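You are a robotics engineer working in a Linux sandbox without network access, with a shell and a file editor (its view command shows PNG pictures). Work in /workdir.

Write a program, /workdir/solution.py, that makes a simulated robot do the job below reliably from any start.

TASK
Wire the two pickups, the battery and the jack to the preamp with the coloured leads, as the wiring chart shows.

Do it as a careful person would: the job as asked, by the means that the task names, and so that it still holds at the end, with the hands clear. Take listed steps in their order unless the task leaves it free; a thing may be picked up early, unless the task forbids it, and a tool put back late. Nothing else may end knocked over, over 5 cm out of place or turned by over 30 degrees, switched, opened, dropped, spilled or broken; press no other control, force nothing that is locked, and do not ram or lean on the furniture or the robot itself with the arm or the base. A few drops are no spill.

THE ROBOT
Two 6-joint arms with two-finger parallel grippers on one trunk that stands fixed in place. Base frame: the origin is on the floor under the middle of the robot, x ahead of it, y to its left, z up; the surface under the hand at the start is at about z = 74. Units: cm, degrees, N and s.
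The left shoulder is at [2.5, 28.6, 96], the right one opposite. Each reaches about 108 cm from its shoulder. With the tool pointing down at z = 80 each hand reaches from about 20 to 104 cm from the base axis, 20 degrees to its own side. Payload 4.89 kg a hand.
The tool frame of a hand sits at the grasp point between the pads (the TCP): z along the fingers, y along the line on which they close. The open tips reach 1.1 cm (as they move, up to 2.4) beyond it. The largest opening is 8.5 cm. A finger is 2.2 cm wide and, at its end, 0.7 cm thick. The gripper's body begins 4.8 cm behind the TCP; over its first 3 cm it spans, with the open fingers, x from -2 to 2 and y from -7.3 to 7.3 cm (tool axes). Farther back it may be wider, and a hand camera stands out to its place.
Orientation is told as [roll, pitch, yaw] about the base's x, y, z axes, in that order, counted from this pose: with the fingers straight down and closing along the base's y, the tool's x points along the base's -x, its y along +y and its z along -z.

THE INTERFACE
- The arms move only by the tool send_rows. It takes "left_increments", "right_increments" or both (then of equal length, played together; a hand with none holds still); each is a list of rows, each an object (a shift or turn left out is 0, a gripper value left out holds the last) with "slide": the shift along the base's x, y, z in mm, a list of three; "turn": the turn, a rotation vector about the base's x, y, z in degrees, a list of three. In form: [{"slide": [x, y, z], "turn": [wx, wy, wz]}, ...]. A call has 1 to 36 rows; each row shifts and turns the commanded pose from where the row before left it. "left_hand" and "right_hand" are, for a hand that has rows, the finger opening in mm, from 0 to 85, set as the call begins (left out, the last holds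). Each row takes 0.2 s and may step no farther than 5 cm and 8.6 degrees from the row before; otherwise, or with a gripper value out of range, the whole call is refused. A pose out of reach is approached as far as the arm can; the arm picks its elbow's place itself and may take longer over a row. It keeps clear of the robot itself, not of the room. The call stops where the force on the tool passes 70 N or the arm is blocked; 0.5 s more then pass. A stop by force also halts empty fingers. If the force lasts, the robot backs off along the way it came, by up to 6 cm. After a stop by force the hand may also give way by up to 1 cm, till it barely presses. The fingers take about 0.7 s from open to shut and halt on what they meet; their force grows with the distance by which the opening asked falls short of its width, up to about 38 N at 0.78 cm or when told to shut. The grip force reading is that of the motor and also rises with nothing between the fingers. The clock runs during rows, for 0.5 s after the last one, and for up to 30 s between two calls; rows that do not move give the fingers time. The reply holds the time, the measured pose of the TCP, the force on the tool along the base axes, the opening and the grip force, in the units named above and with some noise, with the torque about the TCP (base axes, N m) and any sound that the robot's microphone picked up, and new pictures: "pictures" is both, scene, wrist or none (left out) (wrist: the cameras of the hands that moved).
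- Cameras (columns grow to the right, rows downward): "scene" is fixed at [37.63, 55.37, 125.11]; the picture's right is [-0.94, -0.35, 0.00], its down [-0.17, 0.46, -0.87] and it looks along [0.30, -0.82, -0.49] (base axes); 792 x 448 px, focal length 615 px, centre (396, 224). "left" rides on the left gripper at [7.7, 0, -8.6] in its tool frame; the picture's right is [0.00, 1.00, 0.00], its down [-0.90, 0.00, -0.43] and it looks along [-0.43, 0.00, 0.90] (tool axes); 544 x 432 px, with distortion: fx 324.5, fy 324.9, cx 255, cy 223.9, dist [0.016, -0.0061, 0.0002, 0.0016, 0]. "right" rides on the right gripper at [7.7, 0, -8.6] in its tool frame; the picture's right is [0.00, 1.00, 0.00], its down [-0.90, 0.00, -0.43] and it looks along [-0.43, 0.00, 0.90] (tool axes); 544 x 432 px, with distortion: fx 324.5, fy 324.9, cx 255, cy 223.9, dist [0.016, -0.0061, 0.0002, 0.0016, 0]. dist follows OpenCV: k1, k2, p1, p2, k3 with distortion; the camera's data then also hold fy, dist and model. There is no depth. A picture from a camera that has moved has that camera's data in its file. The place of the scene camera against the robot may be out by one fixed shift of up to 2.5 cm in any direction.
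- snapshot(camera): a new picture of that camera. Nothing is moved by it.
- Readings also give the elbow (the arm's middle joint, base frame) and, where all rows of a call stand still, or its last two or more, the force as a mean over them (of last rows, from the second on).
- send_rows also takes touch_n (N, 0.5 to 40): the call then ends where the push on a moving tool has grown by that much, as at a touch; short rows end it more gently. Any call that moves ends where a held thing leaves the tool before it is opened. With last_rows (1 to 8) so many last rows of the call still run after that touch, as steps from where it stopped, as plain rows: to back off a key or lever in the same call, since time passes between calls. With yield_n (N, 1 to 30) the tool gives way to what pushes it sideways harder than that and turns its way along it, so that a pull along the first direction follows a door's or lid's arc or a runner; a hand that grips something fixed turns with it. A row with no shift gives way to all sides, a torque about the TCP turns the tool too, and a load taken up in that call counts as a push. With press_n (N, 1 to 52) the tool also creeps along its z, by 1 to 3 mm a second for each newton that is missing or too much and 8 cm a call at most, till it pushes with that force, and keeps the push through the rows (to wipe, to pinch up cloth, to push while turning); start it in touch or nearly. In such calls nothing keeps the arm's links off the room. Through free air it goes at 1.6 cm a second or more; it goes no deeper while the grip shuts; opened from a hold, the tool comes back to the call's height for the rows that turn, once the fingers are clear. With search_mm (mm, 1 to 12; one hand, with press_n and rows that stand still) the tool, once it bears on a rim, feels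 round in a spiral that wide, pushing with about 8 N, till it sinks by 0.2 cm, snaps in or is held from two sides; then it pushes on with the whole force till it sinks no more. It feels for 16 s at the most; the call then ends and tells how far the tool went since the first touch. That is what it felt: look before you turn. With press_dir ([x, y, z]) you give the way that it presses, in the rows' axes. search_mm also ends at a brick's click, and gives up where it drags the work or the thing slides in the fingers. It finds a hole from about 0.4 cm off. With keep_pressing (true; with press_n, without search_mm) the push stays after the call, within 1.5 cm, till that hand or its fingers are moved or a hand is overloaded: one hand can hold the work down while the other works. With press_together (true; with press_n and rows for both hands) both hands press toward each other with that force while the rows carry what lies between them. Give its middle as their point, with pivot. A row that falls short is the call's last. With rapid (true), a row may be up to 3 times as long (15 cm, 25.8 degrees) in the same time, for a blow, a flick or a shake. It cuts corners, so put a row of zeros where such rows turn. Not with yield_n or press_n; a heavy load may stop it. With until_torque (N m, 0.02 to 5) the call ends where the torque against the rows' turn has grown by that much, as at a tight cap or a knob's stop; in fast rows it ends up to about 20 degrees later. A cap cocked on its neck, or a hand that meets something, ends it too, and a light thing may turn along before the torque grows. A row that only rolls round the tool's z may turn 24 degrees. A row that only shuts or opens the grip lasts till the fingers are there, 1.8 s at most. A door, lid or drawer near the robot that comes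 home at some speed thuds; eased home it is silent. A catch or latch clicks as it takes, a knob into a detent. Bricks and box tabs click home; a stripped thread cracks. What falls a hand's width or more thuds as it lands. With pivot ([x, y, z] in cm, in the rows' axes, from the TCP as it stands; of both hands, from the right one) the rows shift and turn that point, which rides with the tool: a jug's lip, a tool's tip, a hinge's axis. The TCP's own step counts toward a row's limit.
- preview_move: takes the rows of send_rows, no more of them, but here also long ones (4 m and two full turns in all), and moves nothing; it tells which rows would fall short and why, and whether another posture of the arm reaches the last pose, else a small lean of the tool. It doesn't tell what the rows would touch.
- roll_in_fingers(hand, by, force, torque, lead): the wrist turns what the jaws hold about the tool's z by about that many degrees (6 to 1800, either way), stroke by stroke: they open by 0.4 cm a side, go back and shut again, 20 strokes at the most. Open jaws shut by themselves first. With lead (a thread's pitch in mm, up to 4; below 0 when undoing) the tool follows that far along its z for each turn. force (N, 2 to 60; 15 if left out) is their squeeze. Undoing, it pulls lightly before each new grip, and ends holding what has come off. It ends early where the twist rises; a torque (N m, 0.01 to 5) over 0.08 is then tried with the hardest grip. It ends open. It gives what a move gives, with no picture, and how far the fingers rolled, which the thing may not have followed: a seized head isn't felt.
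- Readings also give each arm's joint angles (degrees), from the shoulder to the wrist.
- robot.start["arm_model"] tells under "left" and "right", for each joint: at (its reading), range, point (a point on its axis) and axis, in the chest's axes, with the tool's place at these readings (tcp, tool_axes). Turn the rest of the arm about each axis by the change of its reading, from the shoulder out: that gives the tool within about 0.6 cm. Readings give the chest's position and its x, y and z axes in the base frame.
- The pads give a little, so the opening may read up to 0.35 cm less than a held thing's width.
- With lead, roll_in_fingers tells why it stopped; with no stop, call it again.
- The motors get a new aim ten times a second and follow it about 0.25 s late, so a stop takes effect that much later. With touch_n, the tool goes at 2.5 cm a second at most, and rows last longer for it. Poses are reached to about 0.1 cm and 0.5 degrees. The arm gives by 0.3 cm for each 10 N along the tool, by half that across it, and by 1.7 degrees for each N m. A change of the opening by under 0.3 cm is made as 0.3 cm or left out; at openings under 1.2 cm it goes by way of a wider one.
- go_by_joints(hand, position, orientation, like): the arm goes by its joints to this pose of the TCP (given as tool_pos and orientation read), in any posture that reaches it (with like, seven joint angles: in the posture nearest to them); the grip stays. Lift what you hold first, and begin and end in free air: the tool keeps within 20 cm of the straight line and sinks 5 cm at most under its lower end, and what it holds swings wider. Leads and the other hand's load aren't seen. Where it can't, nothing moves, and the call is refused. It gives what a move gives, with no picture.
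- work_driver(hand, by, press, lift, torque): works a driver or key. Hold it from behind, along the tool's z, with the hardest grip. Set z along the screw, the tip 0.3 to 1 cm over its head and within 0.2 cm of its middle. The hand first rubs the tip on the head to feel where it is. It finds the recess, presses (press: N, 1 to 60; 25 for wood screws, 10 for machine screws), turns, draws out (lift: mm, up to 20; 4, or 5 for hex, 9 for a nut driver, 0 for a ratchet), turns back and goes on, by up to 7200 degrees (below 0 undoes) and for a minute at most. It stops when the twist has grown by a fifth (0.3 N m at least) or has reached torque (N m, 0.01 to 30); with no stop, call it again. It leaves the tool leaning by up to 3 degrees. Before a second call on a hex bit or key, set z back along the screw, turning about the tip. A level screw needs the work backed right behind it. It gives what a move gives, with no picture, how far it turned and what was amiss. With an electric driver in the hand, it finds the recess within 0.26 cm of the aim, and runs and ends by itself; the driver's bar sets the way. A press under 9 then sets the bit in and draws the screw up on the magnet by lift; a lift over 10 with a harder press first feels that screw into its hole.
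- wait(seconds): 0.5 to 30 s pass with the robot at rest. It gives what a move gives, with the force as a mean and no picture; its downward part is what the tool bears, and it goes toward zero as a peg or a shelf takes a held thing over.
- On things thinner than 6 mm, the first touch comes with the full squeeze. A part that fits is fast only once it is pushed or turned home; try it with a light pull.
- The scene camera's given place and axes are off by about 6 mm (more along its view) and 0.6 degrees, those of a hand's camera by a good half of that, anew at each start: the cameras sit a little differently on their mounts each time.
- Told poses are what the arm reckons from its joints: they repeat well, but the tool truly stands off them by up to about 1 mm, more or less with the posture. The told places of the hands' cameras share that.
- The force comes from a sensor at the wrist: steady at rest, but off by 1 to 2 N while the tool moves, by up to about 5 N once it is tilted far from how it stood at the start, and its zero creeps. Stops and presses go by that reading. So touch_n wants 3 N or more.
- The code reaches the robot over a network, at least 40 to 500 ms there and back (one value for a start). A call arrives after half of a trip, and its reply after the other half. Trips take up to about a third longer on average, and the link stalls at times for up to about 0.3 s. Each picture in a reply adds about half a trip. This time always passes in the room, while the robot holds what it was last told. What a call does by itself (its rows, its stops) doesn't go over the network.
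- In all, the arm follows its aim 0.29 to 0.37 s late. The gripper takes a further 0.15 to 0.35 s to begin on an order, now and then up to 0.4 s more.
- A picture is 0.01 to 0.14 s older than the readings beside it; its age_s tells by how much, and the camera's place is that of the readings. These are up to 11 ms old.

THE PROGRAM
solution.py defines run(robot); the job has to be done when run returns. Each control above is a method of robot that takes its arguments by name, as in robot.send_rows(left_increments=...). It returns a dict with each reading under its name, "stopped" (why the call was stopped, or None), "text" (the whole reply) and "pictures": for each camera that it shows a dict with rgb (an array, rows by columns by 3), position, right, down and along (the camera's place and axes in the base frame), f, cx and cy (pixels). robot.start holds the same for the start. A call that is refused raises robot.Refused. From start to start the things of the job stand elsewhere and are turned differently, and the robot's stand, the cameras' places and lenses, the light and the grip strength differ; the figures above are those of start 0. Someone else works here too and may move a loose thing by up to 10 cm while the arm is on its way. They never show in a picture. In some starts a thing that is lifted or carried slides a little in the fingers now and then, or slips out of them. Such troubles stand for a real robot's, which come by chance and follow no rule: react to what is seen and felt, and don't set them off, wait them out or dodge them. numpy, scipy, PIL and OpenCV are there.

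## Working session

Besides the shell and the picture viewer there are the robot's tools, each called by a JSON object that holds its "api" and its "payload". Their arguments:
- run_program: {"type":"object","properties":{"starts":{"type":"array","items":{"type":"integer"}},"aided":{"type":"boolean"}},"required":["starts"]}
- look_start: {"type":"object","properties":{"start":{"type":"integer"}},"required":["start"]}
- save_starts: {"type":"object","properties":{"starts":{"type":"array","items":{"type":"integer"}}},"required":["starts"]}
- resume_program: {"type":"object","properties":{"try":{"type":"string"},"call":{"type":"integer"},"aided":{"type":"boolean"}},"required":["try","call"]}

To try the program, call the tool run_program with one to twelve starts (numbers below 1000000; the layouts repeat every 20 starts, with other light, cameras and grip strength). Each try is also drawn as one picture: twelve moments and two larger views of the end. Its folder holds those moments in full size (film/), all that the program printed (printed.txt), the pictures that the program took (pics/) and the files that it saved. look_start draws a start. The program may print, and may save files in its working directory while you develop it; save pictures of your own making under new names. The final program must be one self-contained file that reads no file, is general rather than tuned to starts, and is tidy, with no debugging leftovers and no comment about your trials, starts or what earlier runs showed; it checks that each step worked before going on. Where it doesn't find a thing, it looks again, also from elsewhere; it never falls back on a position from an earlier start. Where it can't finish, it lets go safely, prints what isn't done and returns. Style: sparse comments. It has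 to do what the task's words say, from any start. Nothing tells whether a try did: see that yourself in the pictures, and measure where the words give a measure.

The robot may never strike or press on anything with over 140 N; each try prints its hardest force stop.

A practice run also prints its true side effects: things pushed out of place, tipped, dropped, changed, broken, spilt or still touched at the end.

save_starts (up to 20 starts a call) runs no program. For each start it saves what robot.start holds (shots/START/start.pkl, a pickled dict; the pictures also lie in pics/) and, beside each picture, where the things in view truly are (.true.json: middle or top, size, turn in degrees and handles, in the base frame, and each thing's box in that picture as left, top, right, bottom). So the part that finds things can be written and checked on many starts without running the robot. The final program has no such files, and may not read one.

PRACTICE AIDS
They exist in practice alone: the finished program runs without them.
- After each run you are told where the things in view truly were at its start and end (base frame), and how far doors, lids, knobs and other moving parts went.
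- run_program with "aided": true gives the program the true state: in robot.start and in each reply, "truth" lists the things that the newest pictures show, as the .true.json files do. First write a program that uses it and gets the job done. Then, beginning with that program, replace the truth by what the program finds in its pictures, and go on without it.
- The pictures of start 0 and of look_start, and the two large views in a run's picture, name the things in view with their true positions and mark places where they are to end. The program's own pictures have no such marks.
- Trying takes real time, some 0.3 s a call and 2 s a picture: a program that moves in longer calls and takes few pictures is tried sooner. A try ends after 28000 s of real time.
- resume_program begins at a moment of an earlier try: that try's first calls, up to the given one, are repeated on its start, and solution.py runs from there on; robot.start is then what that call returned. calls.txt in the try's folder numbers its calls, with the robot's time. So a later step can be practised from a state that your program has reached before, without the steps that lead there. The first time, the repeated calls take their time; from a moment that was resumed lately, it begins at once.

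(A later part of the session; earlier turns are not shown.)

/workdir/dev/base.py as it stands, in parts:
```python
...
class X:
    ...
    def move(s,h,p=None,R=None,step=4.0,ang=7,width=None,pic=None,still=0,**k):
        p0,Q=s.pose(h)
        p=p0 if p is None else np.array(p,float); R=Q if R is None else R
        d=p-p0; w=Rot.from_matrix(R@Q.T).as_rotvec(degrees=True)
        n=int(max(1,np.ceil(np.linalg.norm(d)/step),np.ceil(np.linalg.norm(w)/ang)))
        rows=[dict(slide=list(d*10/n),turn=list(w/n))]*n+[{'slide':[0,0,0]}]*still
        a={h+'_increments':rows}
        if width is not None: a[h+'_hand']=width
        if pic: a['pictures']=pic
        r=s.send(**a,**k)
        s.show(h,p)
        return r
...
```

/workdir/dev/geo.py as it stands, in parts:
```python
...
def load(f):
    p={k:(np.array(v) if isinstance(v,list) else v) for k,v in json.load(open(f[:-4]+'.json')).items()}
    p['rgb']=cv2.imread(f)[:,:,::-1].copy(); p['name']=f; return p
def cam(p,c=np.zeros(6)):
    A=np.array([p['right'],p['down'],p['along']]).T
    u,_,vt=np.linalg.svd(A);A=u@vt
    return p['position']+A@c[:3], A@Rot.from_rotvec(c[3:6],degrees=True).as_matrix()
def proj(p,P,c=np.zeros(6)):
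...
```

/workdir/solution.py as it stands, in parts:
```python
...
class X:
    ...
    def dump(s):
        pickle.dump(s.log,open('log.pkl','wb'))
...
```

View /workdir/tmp/a.png

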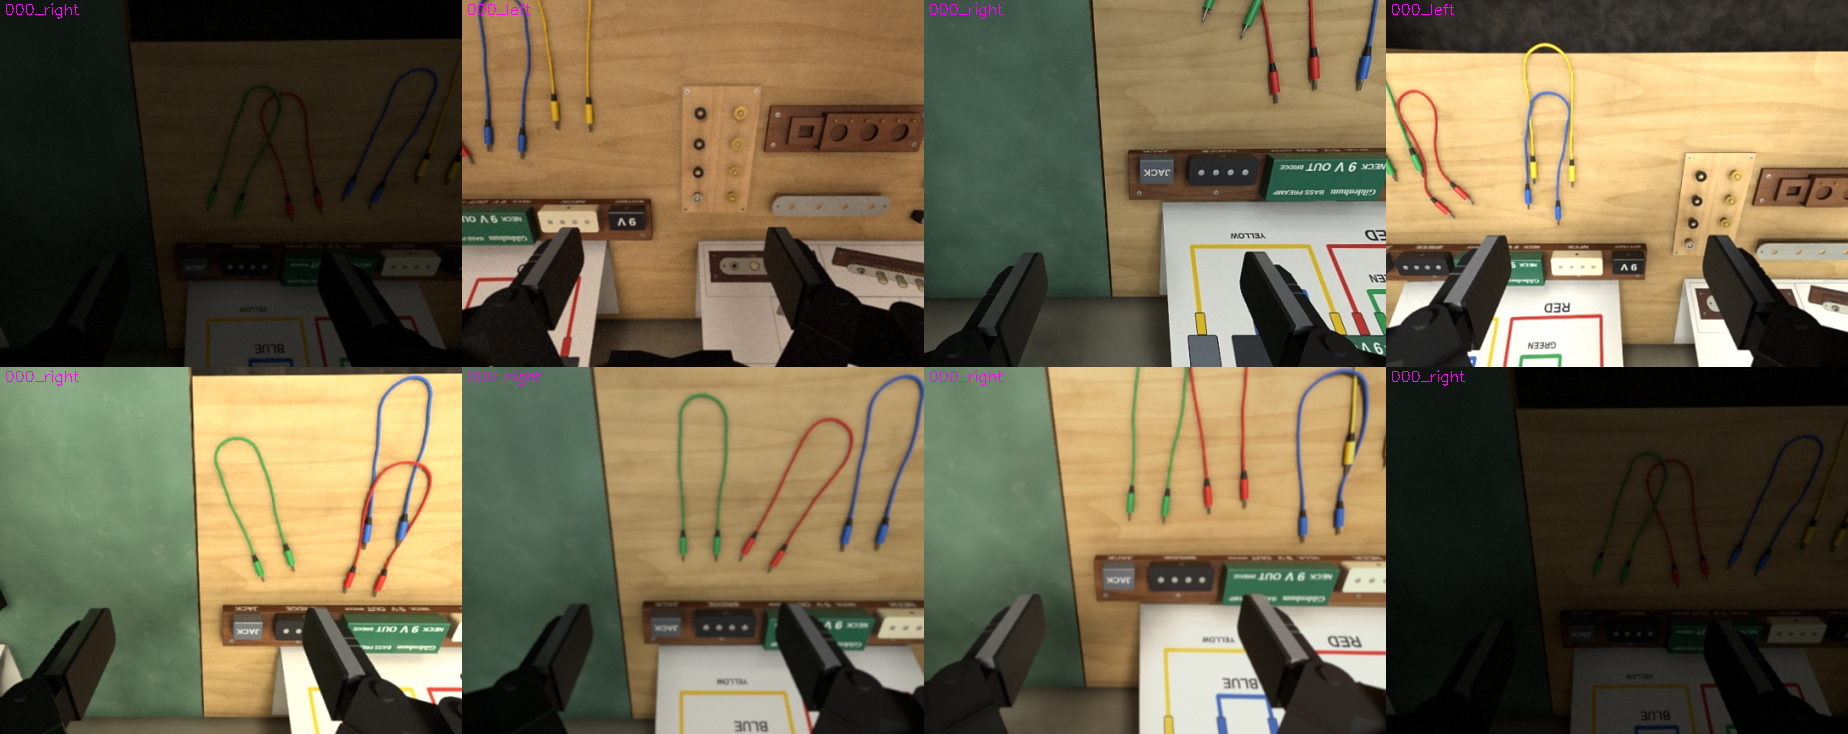

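```bash
cd /workdir; mkdir -p src; cat > src/a_head.py <<'EOF'
"""Wires the pickups, the battery and the jack to the preamp. Lengths in cm, angles in degrees."""
from dataclasses import dataclass
from functools import cached_property

import cv2
import numpy as np
from scipy.optimize import least_squares
from scipy.spatial.transform import Rotation

# The wiring chart: the two sockets of each lead.
WIRING = {
    "red": ("battery", "preamp 9 V"),
    "green": ("neck pickup", "preamp NECK"),
    "blue": ("bridge pickup", "preamp BRIDGE"),
    "yellow": ("jack", "preamp OUT"),
}

# Board frame: on the table under the middle of the preamp's face, x into the sockets, y to the left.
# For each socket: its y, and how its hole and its rim stand out from the face round it.
SOCKETS = {
    "jack": (-22.2, -0.6, 0.6),
    "bridge pickup": (-13.5, -0.2, 1.0),
    "preamp BRIDGE": (-5.1, -0.4, 1.0),
    "preamp OUT": (-1.7, -0.4, 1.0),
    "preamp 9 V": (1.7, -0.4, 1.0),
    "preamp NECK": (5.1, -0.4, 1.0),
    "neck pickup": (13.5, -1.0, -0.2),
    "battery": (22.5, -0.2, 1.0),
}
SOCKET_HEIGHT = 3.27
HOLE_RADIUS, RIM_RADIUS = 0.185, 0.245

# Patches of the board: x range, y range, height, and log colour against the bench (red/green, blue/green, green).
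BOARD_PATCHES = [
    ((0.3, 5.7), (-7.1, 7.1), 4.7, (-0.8, 0.25, -0.5)),
    ((0.3, 3.4), (9.4, 17.6), 4.3, (-0.15, 0.25, 0.3)),
    ((0.3, 3.4), (-17.6, -9.4), 4.3, (-0.2, 0.45, -1.1)),
    ((0.3, 2.9), (20.2, 24.8), 4.6, (-0.2, 0.5, -1.1)),
    ((0.3, 2.9), (-24.2, -20.2), 4.6, (-0.25, 0.5, -0.5)),
    ((-0.2, -0.2), (-25.5, 25.5), 0.4, (0.35, 0.0, -1.1)),
    ((-0.2, -0.2), (-25.5, 25.5), 1.9, (0.35, 0.0, -1.1)),
    ((-3.0, -0.6), (-25.5, 25.5), 0.0, (0.0, 0.0, 0.0)),
]

# Log colour of each lead against the bench: red/green and blue/green.
HUES = {"red": (0.8, 0.22), "green": (-0.88, -0.18), "blue": (-0.62, 0.86), "yellow": (-0.1, -0.6)}

# Along a plug, from its middle toward the pin.
BOOT_END, BODY_BACK, BODY_FRONT, PIN_TIP = -2.5, -1.5, 1.1, 2.5
BODY_RADIUS, BOOT_RADIUS, CORD_RADIUS = 0.5, 0.36, 0.18

UP = np.array([0.0, 0.0, 1.0])


def heading(yaw):
    return Rotation.from_euler("z", yaw, degrees=True).as_matrix()


def wrap(angle):
    return (angle + 180) % 360 - 180


def grid(*axes):
    return np.stack(np.meshgrid(*axes, indexing="ij"), -1)


def lattice(*axes):
    return grid(*axes).reshape(-1, len(axes))


def span(low, high, step):
    return np.linspace(low, high, int(round((high - low) / step)) + 1)


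def placed(points, poses):
    """Points of a thing's own frame in the base frame, for each pose (x, y, z, yaw)."""
    poses = np.asarray(poses, float)[..., None, :]
    cos, sin = np.cos(np.radians(poses[..., 3])), np.sin(np.radians(poses[..., 3]))
    x, y, z = np.atleast_2d(points).T
    return poses[..., :3] + np.stack([cos * x - sin * y, sin * x + cos * y, z + 0 * cos], -1)


def climb(score, pose, steps, rounds):
    """The pose near the given one with the best score, by ever finer grids."""
    offsets = lattice(*[np.arange(-2, 3) * step if step else [0.0] for step in steps])
    for level in range(rounds):
        poses = pose + offsets / 2 ** level
        scores = score(poses)
        pose = poses[scores.argmax()]
    return pose, scores.max()

EOF
cat > src/b_see.py <<'EOF'

class Camera:
    """What has been learnt about a hand's camera."""

    def __init__(self):
        self.mount = np.zeros(6)
        self.bench = np.array([200.0, 160.0, 103.0])
        self.level = 0.0


class View:
    """One picture of a hand's camera."""

    def __init__(self, picture, camera, opening=8.5):
        self.picture, self.camera, self.opening = picture, camera, opening
        self.rgb = picture["rgb"].astype(np.float32)
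        self.told_axes = Rotation.from_matrix(np.column_stack([picture[k] for k in ("right", "down", "along")]))

    def pose(self, mount=None):
        mount = self.camera.mount if mount is None else mount
        axes = self.told_axes * Rotation.from_rotvec(mount[3:], degrees=True)
        return self.picture["position"] + self.told_axes.apply(mount[:3]), axes.as_matrix()

    def project(self, points, mount=None):
        origin, axes = self.pose(mount)
        local = (np.asarray(points) - origin) @ axes
        x, y = np.moveaxis(np.clip(local[..., :2] / np.maximum(local[..., 2:], 0.1), -1.5, 1.5), -1, 0)
        lens = self.picture
        k1, k2, p1, p2, k3 = lens.get("dist", np.zeros(5))
        r2 = x * x + y * y
        radial = 1 + r2 * (k1 + r2 * (k2 + r2 * k3))
        u = x * radial + 2 * p1 * x * y + p2 * (r2 + 2 * x * x)
        v = y * radial + 2 * p2 * x * y + p1 * (r2 + 2 * y * y)
        return np.stack([lens["f"] * u + lens["cx"], lens.get("fy", lens["f"]) * v + lens["cy"]], -1)

    def sample(self, layer, points):
        pixels = self.project(points).astype(np.float32)
        flat = np.resize(pixels, (pixels.size // 2000 + 1, 1000, 2))
        values = cv2.remap(layer, flat, None, cv2.INTER_LINEAR).reshape(-1, *layer.shape[2:])
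        return values[:pixels.size // 2].reshape(*pixels.shape[:-1], *layer.shape[2:])

    @cached_property
    def clear(self):
        """1 where the fingers don't hide the room."""
        mask = np.ones(self.rgb.shape[:2], np.float32)
        lens, half = self.picture, self.opening / 2
        tip = 2.5 - 1.3 * (self.opening / 8.5) ** 3
        for side in (-1, 1):
            corners = np.array([(x, side * y, z) for x in (-1.4, 1.4) for y, z in
                                ((half - 0.3, tip), (half + 1.3, tip), (half - 0.3, -3.0), (half + 5.0, -3.0))])
            local = (corners - [7.7, 0, -8.6]) @ np.array([[0, 1, 0], [-0.902, 0, -0.431], [-0.431, 0, 0.902]]).T
            pixels = local[:, :2] / local[:, 2:] * lens["f"] + [lens["cx"], lens["cy"]]
            cv2.fillConvexPoly(mask, cv2.convexHull(pixels.astype(np.int32)), 0.0)
        return mask

    @cached_property
    def tint(self):
        """Log colour against the bench: red/green, blue/green and green."""
        floor = 0.05 * self.camera.bench[1]
        log = np.log((cv2.GaussianBlur(self.rgb, (0, 0), 0.6) + floor) / (self.camera.bench + floor))
        red, green, blue = np.moveaxis(log, -1, 0)
        return np.stack([red - green, blue - green, green], -1).astype(np.float32)

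    @cached_property
    def surround(self):
        small = cv2.resize(self.picture["rgb"], None, fx=0.25, fy=0.25, interpolation=cv2.INTER_AREA)
        return cv2.resize(cv2.medianBlur(small, 17), self.rgb.shape[1::-1]).astype(np.float32) + 1

    @cached_property
    def dark(self):
        return np.clip((0.8 - self.rgb.max(-1) / self.surround.max(-1)) / 0.5, 0, 1)

    @cached_property
    def hues(self):
        """For each lead, how much of each pixel shows its colour."""
        layers = {}
        for colour, hue in HUES.items():
            hue = np.array(hue, np.float32)
            along = self.tint[..., :2] @ hue / (hue @ hue)
            across = np.abs(self.tint[..., :2] @ np.array([hue[1], -hue[0]])) / (hue @ hue)
            layers[colour] = np.clip((along - 0.15) / 0.6, 0, 1) * np.clip(2 - 4 * across / np.maximum(along, 0.5), 0, 1)
        lit = self.rgb[..., :2].sum(-1) / self.surround[..., :2].sum(-1)
        layers["yellow"] *= np.clip((lit - 0.6) / 0.3, 0, 1)
        return layers


class Board:
    """The board's pose, fitted together with the cameras' mounts to all sightings of its sockets."""

    def __init__(self, pose):
        self.pose = np.array(pose, float)
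        self.guess = self.pose.copy()
        self.sightings = []

    @property
    def table(self):
        return self.pose[2]

    @property
    def yaw(self):
        return self.pose[3]

    def to_base(self, point):
        return self.pose[:3] + np.asarray(point, float) @ heading(self.yaw).T

    def to_board(self, point):
        return (point - self.pose[:3]) @ heading(self.yaw)

    def socket(self, name):
        return self.to_base([0, SOCKETS[name][0], SOCKET_HEIGHT])

    def rim_match(self, view, name, reach, step=0.025):
        """How well the picture fits the socket at each shift (y, z) over its face."""
        origin, _ = view.pose()
        centre = self.socket(name)
        _, hole, rim = SOCKETS[name]
        near, wide = span(-0.375, 0.375, step), span(-0.375 - reach, 0.375 + reach, step)
        radius = np.linalg.norm(grid(near, near), axis=-1)
        pattern = np.select([radius < HOLE_RADIUS, radius < RIM_RADIUS], [hole, rim]).astype(np.float32)
        patch = view.sample(view.rgb, centre + grid([0.0], wide, wide)[0] @ heading(self.yaw).T) @ np.float32([1, 0.2, 0.5])
        pixel = np.linalg.norm(centre - origin) / view.picture["f"] / step
        patterns = [cv2.GaussianBlur(pattern, (0, 0), blur * pixel) for blur in (0.7, 1.3)]
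        return np.max([cv2.matchTemplate(patch, p, cv2.TM_CCOEFF_NORMED) for p in patterns], 0)

    def find_socket(self, view, name, reach, shift=(0, 0)):
        """Where the picture shows the socket on the face, if it does."""
        match = self.rim_match(view, name, reach)
        peak = np.array(np.unravel_index(match.argmax(), match.shape))
        if match.max() < 0.6 or peak.min() == 0 or peak.max() == len(match) - 1:
            return None
        near = match[peak[0] - 1:peak[0] + 2, peak[1] - 1:peak[1] + 2]
        fine = [(a - c) / (2 * (a - 2 * b + c) - 1e-9) for a, b, c in (near[:, 1], near[1])]
        shift = ((peak + fine) / (len(match) - 1) * 2 - 1) * reach
        return self.socket(name) + heading(self.yaw) @ [0, *shift]


def find_board(view, table):
    """Rough pose of the board, and the share of the colours' variation that it explains."""
    points, tints = [], []
    for xs, ys, height, tint in BOARD_PATCHES:
        patch = lattice(span(*xs, 1.2), span(*ys, 1.5), [height])
        points.append(patch)
        tints.append(np.tile(tint, (len(patch), 1)))
    points, tints = np.vstack(points), np.vstack(tints).astype(np.float32)
    layer = np.dstack([cv2.GaussianBlur(view.tint, (0, 0), 1.5), view.clear])

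    def score(poses):
        seen = view.sample(layer, placed(points, poses))
        misfit = ((seen[..., :3] - tints) ** 2 @ np.float32([4, 4, 1])).clip(0, 1)
        return (seen[..., 3] * (1 - misfit) + (1 - seen[..., 3]) * 0.35).mean(-1)

    poses = lattice(span(55, 100, 1.0), span(-30, 30, 2.0), [table], span(-20, 20, 4.0))
    best = poses[np.concatenate([score(part) for part in np.array_split(poses, 20)]).argmax()]
    return climb(score, best, (0.5, 1.0, 0, 2.0), 4)


@dataclass
class Plug:
    colour: str
    pose: np.ndarray
    score: float

    def at(self, along, aside=0.0):
        return placed([along, aside, 0], self.pose)[0]


def plug_score(view, colour, poses):
    """How well a level plug at each pose fits the picture: about 1 at best."""
    def mean(layer, along, aside, height):
        return view.sample(layer, placed(lattice(along, aside, [height]), poses)).mean(-1)

    hue = view.hues[colour]
    body = mean(hue, span(BODY_BACK + 0.1, BODY_FRONT - 0.1, 0.2), [-0.33, 0, 0.33], 0.3)
    boot = mean(view.dark * (1 - hue), span(BOOT_END + 0.15, BODY_BACK - 0.1, 0.15), [-0.13, 0.13], 0.25)
    cord = mean(hue, span(BOOT_END - 0.6, BOOT_END - 0.2, 0.2), [0], 0.0)
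    flanks = mean(hue, span(BODY_BACK, BODY_FRONT, 0.65), [-0.75, 0.75], 0.0)
    ahead = mean(hue, span(BODY_FRONT + 0.1, BODY_FRONT + 0.9, 0.2), [-0.15, 0.15], 0.4)
    return np.sqrt(body * (0.1 + 0.75 * boot + 0.15 * cord)) * body - 0.3 * flanks - 0.3 * ahead


def find_plugs(view, colour, places):
    """The plugs of that colour that lie at some of the places, the clearest first."""
    disc = lattice([-0.3, 0, 0.3], [-0.3, 0, 0.3], [0.3])
    places = places[view.sample(view.hues[colour] * view.clear, places[:, None] + disc).mean(-1) > 0.55]
    plugs = []
    if len(places):
        yaws = span(-180, 165, 15)
        poses = np.column_stack([np.repeat(places, len(yaws), 0), np.tile(yaws, len(places))])
        scores = np.concatenate([plug_score(view, colour, part) for part in np.array_split(poses, len(poses) // 5000 + 1)])
        while scores.max() > 0.2 and len(plugs) < 4:
            pose, score = climb(lambda p: plug_score(view, colour, p), poses[scores.argmax()], (0.15, 0.15, 0, 5), 3)
            scores[np.linalg.norm(poses[:, :3] - poses[scores.argmax(), :3], axis=1) < 0.9] = 0
            if score > 0.35 and all(np.linalg.norm(pose[:3] - p.pose[:3]) > 0.9 for p in plugs):
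                plugs.append(Plug(colour, pose, score))
    return sorted(plugs, key=lambda plug: -plug.score)

EOF
cat > dev/t_see.py <<'EOF'
import sys, json, pickle, time
exec(open('src/a_head.py').read()+open('src/b_see.py').read())
BX={0:(62.4,-10),1:(57.4,0),2:(62.4,10),3:(67.4,5),4:(67.4,5),5:(67.4,-5),6:(62.4,0),7:(62.4,10),8:(67.4,0),9:(57.4,5),10:(72.4,0),11:(62.4,-5),12:(67.4,-10),13:(67.4,5),14:(67.4,-5),15:(62.4,-5),16:(57.4,5),17:(62.4,-5),18:(62.4,10),19:(62.4,0)}
def truth_board(s): return np.array([BX[s%20][0]+14.12,BX[s%20][1],74,0])
def mk(p,s):
    c=Camera();v=View(p,c);b=Board(truth_board(s))
    W=b.to_base(lattice(span(-25,-2,1),span(-25,25,1),[0]));m=v.sample(v.clear,W)>.99
    c.bench=np.median(v.sample(v.rgb,W[m]),0);return v,b
if __name__=='__main__':
    good=[];bad=[];t0=time.time()
    for s in range(60):
        st=pickle.load(open(f'shots/{s}/start.pkl','rb'))
        for h in ('left','right'):
            v,b=mk(st['pictures'][h],s)
            T=[t for t in json.load(open(f'shots/{s}/pics/000_{h}.true.json'))['things'] if 'plug' in t['name']]
            places=b.to_base(lattice(span(-38,-1.5,.3),span(-40,36,.3),[.5]))
            for c in HUES:
                P=find_plugs(v,c,places)
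                for t in T:
                    if not t['name'].startswith(c): continue
                    d=[np.linalg.norm(p.pose[:2]-t['centre'][:2]) for p in P]
                    vis=v.sample(v.clear,np.array(t['centre'])+lattice([-2.5,2.5],[-1,1],[0])).min()>.99
                    if d and min(d)<1.3:
                        p=P.pop(int(np.argmin(d)));e=wrap(p.pose[3]-t['yaw']-90)
                        if vis: good.append((p.score,min(d),abs(e) if abs(t['yaw'])>20 and t['yaw']<0 else 0,s,h,c))
                    elif vis: print('miss',s,h,c,t['centre'])
                for p in P: bad.append((round(p.score,2),s,h,c,(p.pose-b.pose).round(1)))
    print(time.time()-t0,len(good));
    for k in range(3): print(np.percentile([g[k] for g in good],[0,1,5,50,95,99,100]).round(2))
    print([(round(float(g[0]),2),*g[3:]) for g in sorted(good)[:10]]);print([(round(float(g[2])),*g[3:]) for g in sorted(good,key=lambda g:-g[2])[:6]])
    print(len(bad));[print(b) for b in sorted(bad,key=lambda b:-b[0])[:12]]
EOF
python3 dev/t_see.py
```

```text
miss 5 right blue [74.4, 1.7, 74.5]
miss 5 right blue [71.9, -2.4, 74.5]
miss 49 left red [63.7, 2.3, 74.5]
16.615519762039185 596
[0.4  0.5  0.65 0.79 0.94 0.96 0.97]
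[0.02 0.04 0.06 0.4  0.87 1.09 1.29]
[ 0.    0.    0.    0.5   2.    3.27 11.  ]
[(0.4, 38, 'right', 'red'), (0.41, 16, 'right', 'yellow'), (0.45, 43, 'right', 'yellow'), (0.45, 43, 'right', 'yellow'), (0.45, 39, 'right', 'yellow'), (0.48, 56, 'right', 'yellow'), (0.5, 39, 'left', 'red'), (0.52, 39, 'left', 'yellow'), (0.56, 38, 'right', 'red'), (0.57, 28, 'right', 'yellow')]
[(11, 39, 'left', 'red'), (10, 51, 'right', 'blue'), (5, 52, 'right', 'yellow'), (4, 34, 'left', 'green'), (4, 6, 'right', 'yellow'), (4, 38, 'right', 'yellow')]
13
(np.float32(0.78), 49, 'left', 'red', array([-8.9, -3.4,  0.5, 27.5]))
(np.float32(0.74), 5, 'right', 'blue', array([-10.5,   1.5,   0.5, -32.5]))
(np.float32(0.73), 5, 'right', 'blue', array([ -7.9,   5.5,   0.5, -32.5]))
(np.float32(0.52), 7, 'left', 'yellow', array([-34. ,   9.7,   0.5, 152.5]))
(np.float32(0.47), 47, 'right', 'yellow', array([-33.6,   9.2,   0.5, 155. ]))
(np.float32(0.45), 5, 'right', 'yellow', array([-13.1,  13. ,   0.5, 161.2]))
(np.float32(0.38), 7, 'left', 'yellow', array([ -34.2,   14.8,    0.5, -166.2]))
(np.float32(0.38), 39, 'right', 'green', array([-33.4, -17.5,   0.5, 136.2]))
(np.float32(0.38), 40, 'left', 'yellow', array([-34. ,  11.6,   0.5, 158.8]))
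(np.float32(0.36), 50, 'right', 'yellow', array([ -10. ,   18.8,    0.5, -181.2]))
(np.float32(0.36), 59, 'left', 'yellow', array([-32.8,   9.8,   0.5, 108.8]))
(np.float32(0.35), 40, 'left', 'yellow', array([ -33.7,   17.2,    0.5, -177.5]))
```

```bash
cd /workdir; cat > dev/t_board.py <<'EOF'
exec(open('dev/t_see.py').read().split("if __name__")[0])
t0=time.time()
for s in range(10):
    log=pickle.load(open(f'runs/007_start{s}/log.pkl','rb'))
    out=[]
    for h in ('left','right'):
        p=log[0][1]['pictures'][h];c=Camera();v=View(p,c)
        W=lattice(span(56,68,1),span(-12,25,1),[74]);m=v.sample(v.clear,W)>.99
        c.bench=np.median(v.sample(v.rgb,W[m]),0)
        pose,sc=find_board(v,74);out.append(f'{h} {(pose-truth_board(s)).round(2)} {sc:.2f}')
    print(s,*out)
print(time.time()-t0)
p=log[0][1]['pictures']['left'];v=View(p,c);im=p['rgb'].copy();im[v.clear<1]//=2;im[v.clear<1,0]+=100
log=pickle.load(open('runs/002_start0/log.pkl','rb'));p=log[10][1]['pictures']['right'];v=View(p,c,2.5);i2=p['rgb'].copy();i2[v.clear<1]//=2;i2[v.clear<1,0]+=100
cv2.imwrite('tmp/a.png',np.hstack([im,i2])[...,::-1])
print({k:type(x).__name__ for k,x in log[12][1].items()})
EOF
python3 dev/t_board.py
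```

```text
0 left [ 0.67 -0.12  0.    0.  ] 0.63 right [-0.39  0.25  0.   -0.25] 0.81
1 left [ 0.23  0.    0.   -0.25] 0.73 right [-0.14  0.    0.   -0.25] 0.74
2 left [-0.27 -0.5   0.   -0.25] 0.79 right [-0.52  0.12  0.    0.  ] 0.68
3 left [-0.02  0.38  0.    0.5 ] 0.78 right [0.23 0.25 0.   0.25] 0.70
4 left [0.35 0.   0.   0.25] 0.74 right [-0.02 -0.38  0.    0.5 ] 0.70
5 left [ 0.17 -0.25  0.    0.  ] 0.67 right [-0.77 -1.12  0.    0.  ] 0.73
6 left [ 0.23 -0.12  0.    0.  ] 0.72 right [-0.08 -0.5   0.   -0.25] 0.77
7 left [ 0.04 -0.38  0.    0.  ] 0.79 right [-0.08 -0.25  0.    0.25] 0.65
8 left [-0.15 -0.25  0.    0.5 ] 0.71 right [-0.58 -0.38  0.    0.25] 0.72
9 left [ 0.36 -0.38  0.    0.  ] 0.73 right [-0.21 -0.75  0.   -0.25] 0.66
6.623611927032471
{'stopped': 'str', 'text': 'str', 'clock': 'float', 'left_tool_pos': 'list', 'left_orientation': 'list', 'left_ft_force': 'list', 'left_wrist_torque': 'list', 'left_gripper_width': 'float', 'left_grip_force': 'float', 'left_joint angles': 'list', 'left_elbow': 'list', 'right_tool_pos': 'list', 'right_orientation': 'list', 'right_ft_force': 'list', 'right_wrist_torque': 'list', 'right_gripper_width': 'float', 'right_grip_force': 'float', 'right_joint angles': 'list', 'right_elbow': 'list', "right joints allow a turn about the tool's z of": 'list', 'chest position': 'list', 'chest axes': 'list', 'stopped in row 11 (right hand)': 'str', 'truth': 'list', 'pictures': 'dict'}
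```

View /workdir/tmp/a.png

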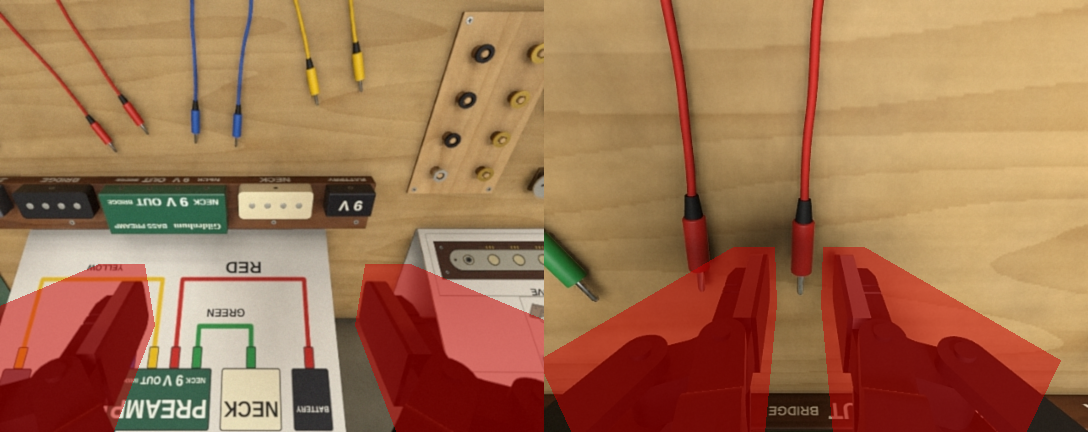

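```bash
cd /workdir; python3 - <<'EOF'
s=open('src/b_see.py').read()
a=s.index("    def find_socket");b=s.index("def find_board")
s=s[:a]+'''    def shows(self, view, name):
        centre = self.socket(name)
        sight = centre - view.pose()[0]
        face_on = sight @ heading(self.yaw)[:, 0] / np.linalg.norm(sight)
        return face_on > 0.45 and view.sample(view.clear, centre + lattice([0], [-0.5, 0.5], [-0.5, 0.5])).min() > 0.99

    def find_socket(self, view, name, reach, shift=(0, 0)):
        """Where on its face the picture shows the socket, within reach of the given shift."""
        wide = reach + np.abs(shift).max()
        match = self.rim_match(view, name, wide)
        shifts = grid(*[np.linspace(-wide, wide, len(match))] * 2)
        allowed = np.linalg.norm(shifts - shift, axis=-1) < reach - 0.03
        i, j = np.unravel_index(np.where(allowed, match, -1).argmax(), match.shape)
        near = match[i - 1:i + 2, j - 1:j + 2]
        if match[i, j] < max(0.6, near.max()):
            return None
        fine = np.array([(a - c) / (2 * (a - 2 * b + c) - 1e-9) for a, b, c in (near[:, 1], near[1])])
        return self.socket(name) + heading(self.yaw) @ [0, *(shifts[i, j] + fine * 2 * wide / (len(match) - 1))]

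    def sight(self, view, reach):
        """Takes in the sockets that the picture shows, and tells how many."""
        names = [name for name in SOCKETS if self.shows(view, name)]
        if len(names) < 2:
            return 0
        total = sum(self.rim_match(view, name, reach).clip(0.2, 1) for name in names)
        shift = (np.array(np.unravel_index(total.argmax(), total.shape)) / (len(total) - 1) * 2 - 1) * reach
        found = {name: self.find_socket(view, name, 0.3, shift) for name in names}
        pixels = {name: view.project(point) for name, point in found.items() if point is not None}
        if len(pixels) < 2:
            return 0
        self.sightings.append((view, pixels))
        self.fit()
        return len(pixels)

    def fit(self):
        cameras = list({id(view.camera): view.camera for view, _ in self.sightings}.values())

        def errors(values):
            pose, mounts = values[:4], values[4:].reshape(-1, 6)
            parts = [(pose - self.guess) / [2, 2, 0.3, 3], mounts.ravel() / 0.3]
            for view, pixels in self.sightings:
                points = placed([[0, SOCKETS[name][0], SOCKET_HEIGHT] for name in pixels], pose)
                parts.append((view.project(points, mounts[cameras.index(view.camera)]) - list(pixels.values())).ravel() / 0.6)
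            return np.concatenate(parts)

        values = least_squares(errors, np.concatenate([self.pose] + [c.mount for c in cameras]), loss="soft_l1", f_scale=2).x
        self.pose = values[:4]
        for camera, mount in zip(cameras, values[4:].reshape(-1, 6)):
            camera.mount = mount


'''+s[b:]
open('src/b_see.py','w').write(s)
EOF
cat > src/c_arm.py <<'EOF'

def tool_axes(pose):
    """A hand's pose is x, y, z, yaw, and the tilt of its fingers forward."""
    return Rotation.from_euler("yz", [180 - pose[4], pose[3]], degrees=True)


class Arm:
    def __init__(self, robot, name):
        self.robot, self.name = robot, name
        self.side = 1 if name == "left" else -1
        self.camera = Camera()
        self.reply = robot.start
        self.base = np.array(robot.start["chest position"]) + robot.start["arm_model"][name]["point"][0]
        self.aim, self.aim_axes = self.position, self.axes
        self.aim_weight = 1
        self.yaw = self.reading("orientation")[2]
        self.opening = self.width

    def reading(self, key):
        return np.array(self.reply[f"{self.name}_{key}"], float)

    @property
    def position(self):
        return self.reading("tool_pos")

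    @property
    def axes(self):
        return Rotation.from_euler("xyz", self.reading("orientation"), degrees=True) * tool_axes(np.zeros(5))

    @property
    def force(self):
        return self.reading("mean force" if f"{self.name}_mean force" in self.reply else "ft_force")

    @property
    def width(self):
        return float(self.reading("gripper_width"))

    @property
    def pose(self):
        """The commanded pose."""
        _, pitch, yaw = (self.aim_axes * tool_axes(np.zeros(5)).inv()).as_euler("xyz", degrees=True)
        return np.array([*self.aim, self.yaw + wrap(yaw - self.yaw), -pitch])

    def shifted(self, shift):
        return self.pose + [*shift, 0, 0]

    def margin(self, pose):
        """How far the arm is from full stretch at that pose; below 0 if it or the wrist can't get there."""
        fingers = tool_axes(pose).apply(UP)
        wrist = pose[:3] - 24.2 * fingers - self.base
        bearing = np.degrees(np.arctan2(wrist[1], wrist[0]) + self.side * np.arcsin(13.4 / max(np.hypot(*wrist[:2]), 14)))
        across = heading(bearing)[:, 1]
        forward = np.cross(fingers, across)
        stretch = np.linalg.norm(wrist + 13.4 * self.side * across - 10.0 * forward / np.linalg.norm(forward))
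        return min(80.7 - stretch, stretch - 25, 170 - abs(pose[3] - bearing))

    def move(self, *poses, speed=20.0, opening=None, rest=0, picture=False, **options):
        """Goes through the poses in straight lines, and tells whether it got to the last one."""
        path, last = [], self.pose
        for pose in poses:
            rows = max(np.linalg.norm((pose - last)[:3]) / (0.2 * speed), np.linalg.norm((pose - last)[3:]) / 7.5, 1)
            path.extend(np.linspace(last, pose, int(np.ceil(rows)) + 1)[1:])
            last = pose
        path.extend([last] * max(rest, 2 * picture))
        if opening is not None:
            self.opening = opening
            options[f"{self.name}_hand"] = 10 * opening
        while path:
            part, path = path[:36], path[36:]
            if picture and not path:
                options["pictures"] = "wrist"
            if not self.play(part, options):
                return False
        return True

    def play(self, path, options):
        rows, place, axes = [], self.aim, self.aim_axes
        for pose in path:
            turn = (tool_axes(pose) * axes.inv()).as_rotvec(degrees=True)
            rows.append({"slide": (10 * (pose[:3] - place)).round(4).tolist(), "turn": turn.round(4).tolist()})
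            place, axes = pose[:3], tool_axes(pose)
        self.reply = self.robot.send_rows(**{f"{self.name}_increments": rows}, **options)
        arrived = not self.reply["stopped"] and "out of reach" not in self.reply["text"]
        if arrived:
            self.yaw = path[-1][3]
        else:
            self.yaw = min(path, key=lambda pose: np.linalg.norm(pose[:3] - self.position) +
                           10 * (tool_axes(pose).inv() * self.axes).magnitude())[3]
        # The commanded pose isn't told: it is taken from the readings after a stop, then averaged while unloaded.
        self.aim_weight = min(self.aim_weight + 1, 8) if arrived else 1
        gain = 1 / self.aim_weight if not arrived or np.linalg.norm(self.force) < 3 else 0
        self.aim = place + gain * (self.position - place)
        self.aim_axes = Rotation.from_rotvec(gain * (self.axes * axes.inv()).as_rotvec()) * axes
        return arrived

    def grip(self, opening, **options):
        return self.move(opening=opening, rest=4, **options)

    def view(self):
        """The picture of the last call, or a new one if that is missing or badly exposed."""
        picture = (self.reply.get("pictures") or {}).get(self.name)
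        for _ in range(6):
            if picture is not None:
                level = np.percentile(picture["rgb"][::4, ::4, 1], 90)
                if level > 0.4 * self.camera.bench[1]:
                    break
            picture = self.robot.snapshot(camera=self.name)["pictures"][self.name]
        return View(picture, self.camera, self.width)

    def look(self, *poses, **options):
        self.move(*poses, picture=True, **options)
        return self.view()

EOF
cat > src/d_job.py <<'EOF'

FINGER_REACH = 2.41     # from the TCP to the tips of nearly shut fingers
GRIP_AT = -0.4          # along the plug
TRAVEL = 12.0           # height of the TCP over the table between places


class Job:
    def __init__(self, robot):
        self.robot = robot
        self.arms = [Arm(robot, "left"), Arm(robot, "right")]
        self.board = None
        self.seated = set()
        self.active = None

    def pose(self, x, y, z, yaw=0.0, tilt=0.0):
        return np.array([*self.board.to_base([x, y, z]), self.board.yaw + yaw, tilt])

    def park(self, arm):
        if arm.pose[2] < 84:
            arm.move(arm.shifted([0, 0, 86 - arm.pose[2]]))
        arm.move(np.array([45, 45 * arm.side, 104, 0, 0]), opening=8.5)

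    def use(self, arm):
        if self.active is not arm:
            self.park(self.arms[arm is self.arms[0]])
            self.active = arm

    def survey(self):
        for arm in self.arms[::-1]:
            self.use(arm)
            view = arm.look(np.array([62, 6 * arm.side, 104, 0, 10]))
            bench = lattice(span(56, 68, 1), span(-12, 25, 1), [74])
            arm.camera.bench = np.median(view.sample(view.rgb, bench), 0)
            if self.board is None:
                pose, score = find_board(View(view.picture, arm.camera), 74)
                self.board = Board(pose)
                note("board", pose, score)
            y = 4 * arm.side
            for k, pose in enumerate([(-9, y, 13, 0, 30), (-3.5, y, 7.5, 35, 12), (-3.5, y, 7.5, -35, 12), (-3, y, 7, 0, 28), (-5, y, 6.5, 0, 0)]):
                pose = self.pose(*pose)
                if arm.margin(pose) > 0:
                    count = self.board.sight(arm.look(pose), 1.6 if k == 0 else 1.0)
                    note("calib", arm.name, count, self.board.pose, arm.camera.mount)

    def overview(self, arm, y):
        self.use(arm)
        pose = self.pose(-13, y, 32)
        return arm.look(pose, opening=8.5)

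    def loose(self, view, colour):
        places = self.board.to_base(lattice(span(-38, -1.2, 0.3), span(-42, 42, 0.3), [0.5]))
        plugs = find_plugs(view, colour, places)
        def fixed(plug):
            x, y, _ = self.board.to_board(plug.pose[:3])
            return x > -2.2
        return [p for p in plugs if not fixed(p) and p.score > 0.42]

    def grasp_pose(self, plug, arm, height=0.0):
        pose = np.array([*plug.at(GRIP_AT)[:2], self.board.table + FINGER_REACH + 0.1 + height, 0, 0])
        poses = [pose + [0, 0, 0, wrap(plug.pose[3]) + turn, 0] for turn in (0, -360, 360)]
        return max(poses, key=arm.margin)

    def socket_pose(self, name, gap):
        return self.pose(GRIP_AT - PIN_TIP - gap, SOCKETS[name][0], SOCKET_HEIGHT + FINGER_REACH + 0.1 - BODY_RADIUS)

    def pick(self, arm, plug):
        self.use(arm)
        for attempt in range(2):
            view = arm.look(self.grasp_pose(plug, arm, 7 - 3 * attempt), opening=8.5 if attempt == 0 else 5)
            near = plug.pose[:3] + lattice(span(-2.4, 2.4, 0.3), span(-2.4, 2.4, 0.3), [0])
            plugs = find_plugs(view, plug.colour, near)
            if not plugs:
                return False
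            plug = min(plugs, key=lambda p: np.linalg.norm(p.pose[:3] - plug.pose[:3]))
            note("plug", plug.colour, plug.pose, plug.score)
        arm.move(self.grasp_pose(plug, arm, 1.5), opening=1.8, rest=2)
        ok = arm.move(self.grasp_pose(plug, arm), touch_n=4, picture=True)
        arm.grip(0, picture=True)
        note("gripped", ok, arm.width)
        if abs(arm.width - 1) > 0.15:
            arm.grip(1.8)
            arm.move(arm.shifted([0, 0, 7]))
            return False
        return arm.move(arm.shifted([0, 0, 3]), speed=5, picture=True)

    def put_down(self, arm, x, y):
        self.carry(arm, self.pose(x, y, 8))
        arm.move(self.pose(x, y, FINGER_REACH + 0.15), touch_n=4)
        arm.grip(1.8)
        arm.move(arm.shifted([0, 0, 8]), picture=True)

    def carry(self, arm, goal):
        start = arm.pose
        high = self.board.table + 10
        a = start + 0.2 * (goal - start)
        b = start + 0.85 * (goal - start)
        a[2] = b[2] = high
        a[3], b[3] = start[3], goal[3]
        ok = arm.move(a, b, goal, touch_n=7, picture=True)
        note("carried", ok, arm.width, arm.force)
        return ok

    def insert(self, arm, name):
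        self.carry(arm, self.socket_pose(name, 1.2))
        view = arm.view()
        found = self.board.find_socket(view, name, 0.4)
        shift = np.zeros(3) if found is None else found - self.board.socket(name)
        note("socket", name, found is not None, shift)
        if arm.width < 0.8:
            return False
        shift = np.r_[shift * 0.7, 0, 0]
        arm.move(self.socket_pose(name, 0.4) + shift, rest=2)
        ok = arm.move(self.socket_pose(name, -2.8) + shift, speed=1.0, touch_n=26, picture=True)
        depth = self.board.to_board(arm.position)[0] + PIN_TIP - GRIP_AT
        snap = "snap" in arm.reply["text"]
        note("pushed", ok, depth, snap, arm.force)
        if not snap:
            arm.move(rest=10, press_n=28, search_mm=4, press_dir=heading(self.board.yaw)[:, 0].tolist(), picture=True)
            snap = "snap" in arm.reply["text"]
            note("searched", snap, self.board.to_board(arm.position)[0] + PIN_TIP - GRIP_AT)
        if not snap:
            arm.move(self.socket_pose(name, 2))
            self.put_down(arm, -10, SOCKETS[name][0])
            return False
        arm.move(np.r_[arm.position, arm.pose[3:]], rest=2)
        arm.grip(1.8)
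        arm.move(arm.shifted([0, 0, 6]), picture=True)
        return True

    def run(self):
        self.survey()
        for colour in ("blue", "green", "red", "yellow"):
            for attempt in range(6):
                names = [n for n in WIRING[colour] if n not in self.seated]
                if not names:
                    break
                plugs = self.loose(self.overview(self.active, 0), colour)
                for y in (18, -18):
                    if not plugs:
                        plugs = self.loose(self.overview(self.arms[y < 0], y), colour)
                note("loose", colour, [(p.pose - self.board.pose).round(1).tolist() + [round(float(p.score), 2)] for p in plugs])
                if not plugs:
                    break
                name = names[-1]
                plug = min(plugs[:2], key=lambda p: np.linalg.norm(p.pose[:3] - self.board.socket(name)))
                arm = max(self.arms, key=lambda a: min(a.margin(self.grasp_pose(plug, a)), a.margin(self.socket_pose(name, -2.5)), 3 + (a is self.active)))
                direct = arm.margin(self.grasp_pose(plug, arm)) > 0 and arm.margin(self.socket_pose(name, -2.5)) > 0
                if not direct:
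                    arm = max(self.arms, key=lambda a: a.margin(self.grasp_pose(plug, a)))
                note("plan", name, arm.name, direct)
                if not self.pick(arm, plug):
                    continue
                if not direct:
                    self.put_down(arm, -14, SOCKETS[name][0] / 3)
                elif self.insert(arm, name):
                    self.seated.add(name)
        self.overview(self.active, 0)
        self.park(self.active)
        print("seated", len(self.seated))


def run(robot):
    Job(robot).run()
EOF
cat > dev/hook.py <<'EOF'


import pickle as _pickle, traceback as _tb
_state = {"robot": None}
def note(*items):
    r = _state["robot"]
    def f(x):
        if isinstance(x, np.ndarray): return str(np.round(x.astype(float), 2).tolist()).replace(", ", ",")
        if isinstance(x, (float, np.floating)): return f"{x:.2f}"
        return str(x).replace(", ", ",")
    print(f"[{len(r.log)} p{r.pics} {r.clock:.0f}s]", *map(f, items))
class _Spy:
    def __init__(s, robot):
        s.robot, s.log, s.clock, s.pics = robot, [], 0, 0
        s.start, s.Refused = robot.start, robot.Refused
    def __getattr__(s, name):
        def call(**k):
            r = getattr(s.robot, name)(**k)
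            c = dict(r); c["pictures"] = {n: {a: b for a, b in p.items() if a != "rgb"} for n, p in (r.get("pictures") or {}).items()}
            s.pics += len(c["pictures"])
            s.log.append((name, k, c)); s.clock = r.get("clock", s.clock)
            odd = [l for l in r["text"].split("\n") if l.startswith("heard") or "out of reach" in l]
            if r.get("stopped") and "changed by as much" not in r["stopped"]: odd.append(r["stopped"][:150])
            if odd: note("   *", *odd)
            return r
        return call
_run = run
def run(robot):
    spy = _state["robot"] = _Spy(robot)
    try: _run(spy)
    except Exception: print(_tb.format_exc())
    finally: _pickle.dump(spy.log, open("log.pkl", "wb"))
EOF
cat > build.sh <<'EOF'
#!/bin/bash
cd /workdir; cat src/[a-z]_*.py dev/hook.py > solution.py; python3 -m py_compile solution.py && wc -l solution.py
EOF
chmod +x build.sh; ./build.sh; df -h /workdir | tail -1
```

```text
634 solution.py
/dev/vda        252G  1.9G   80G   3% /
```

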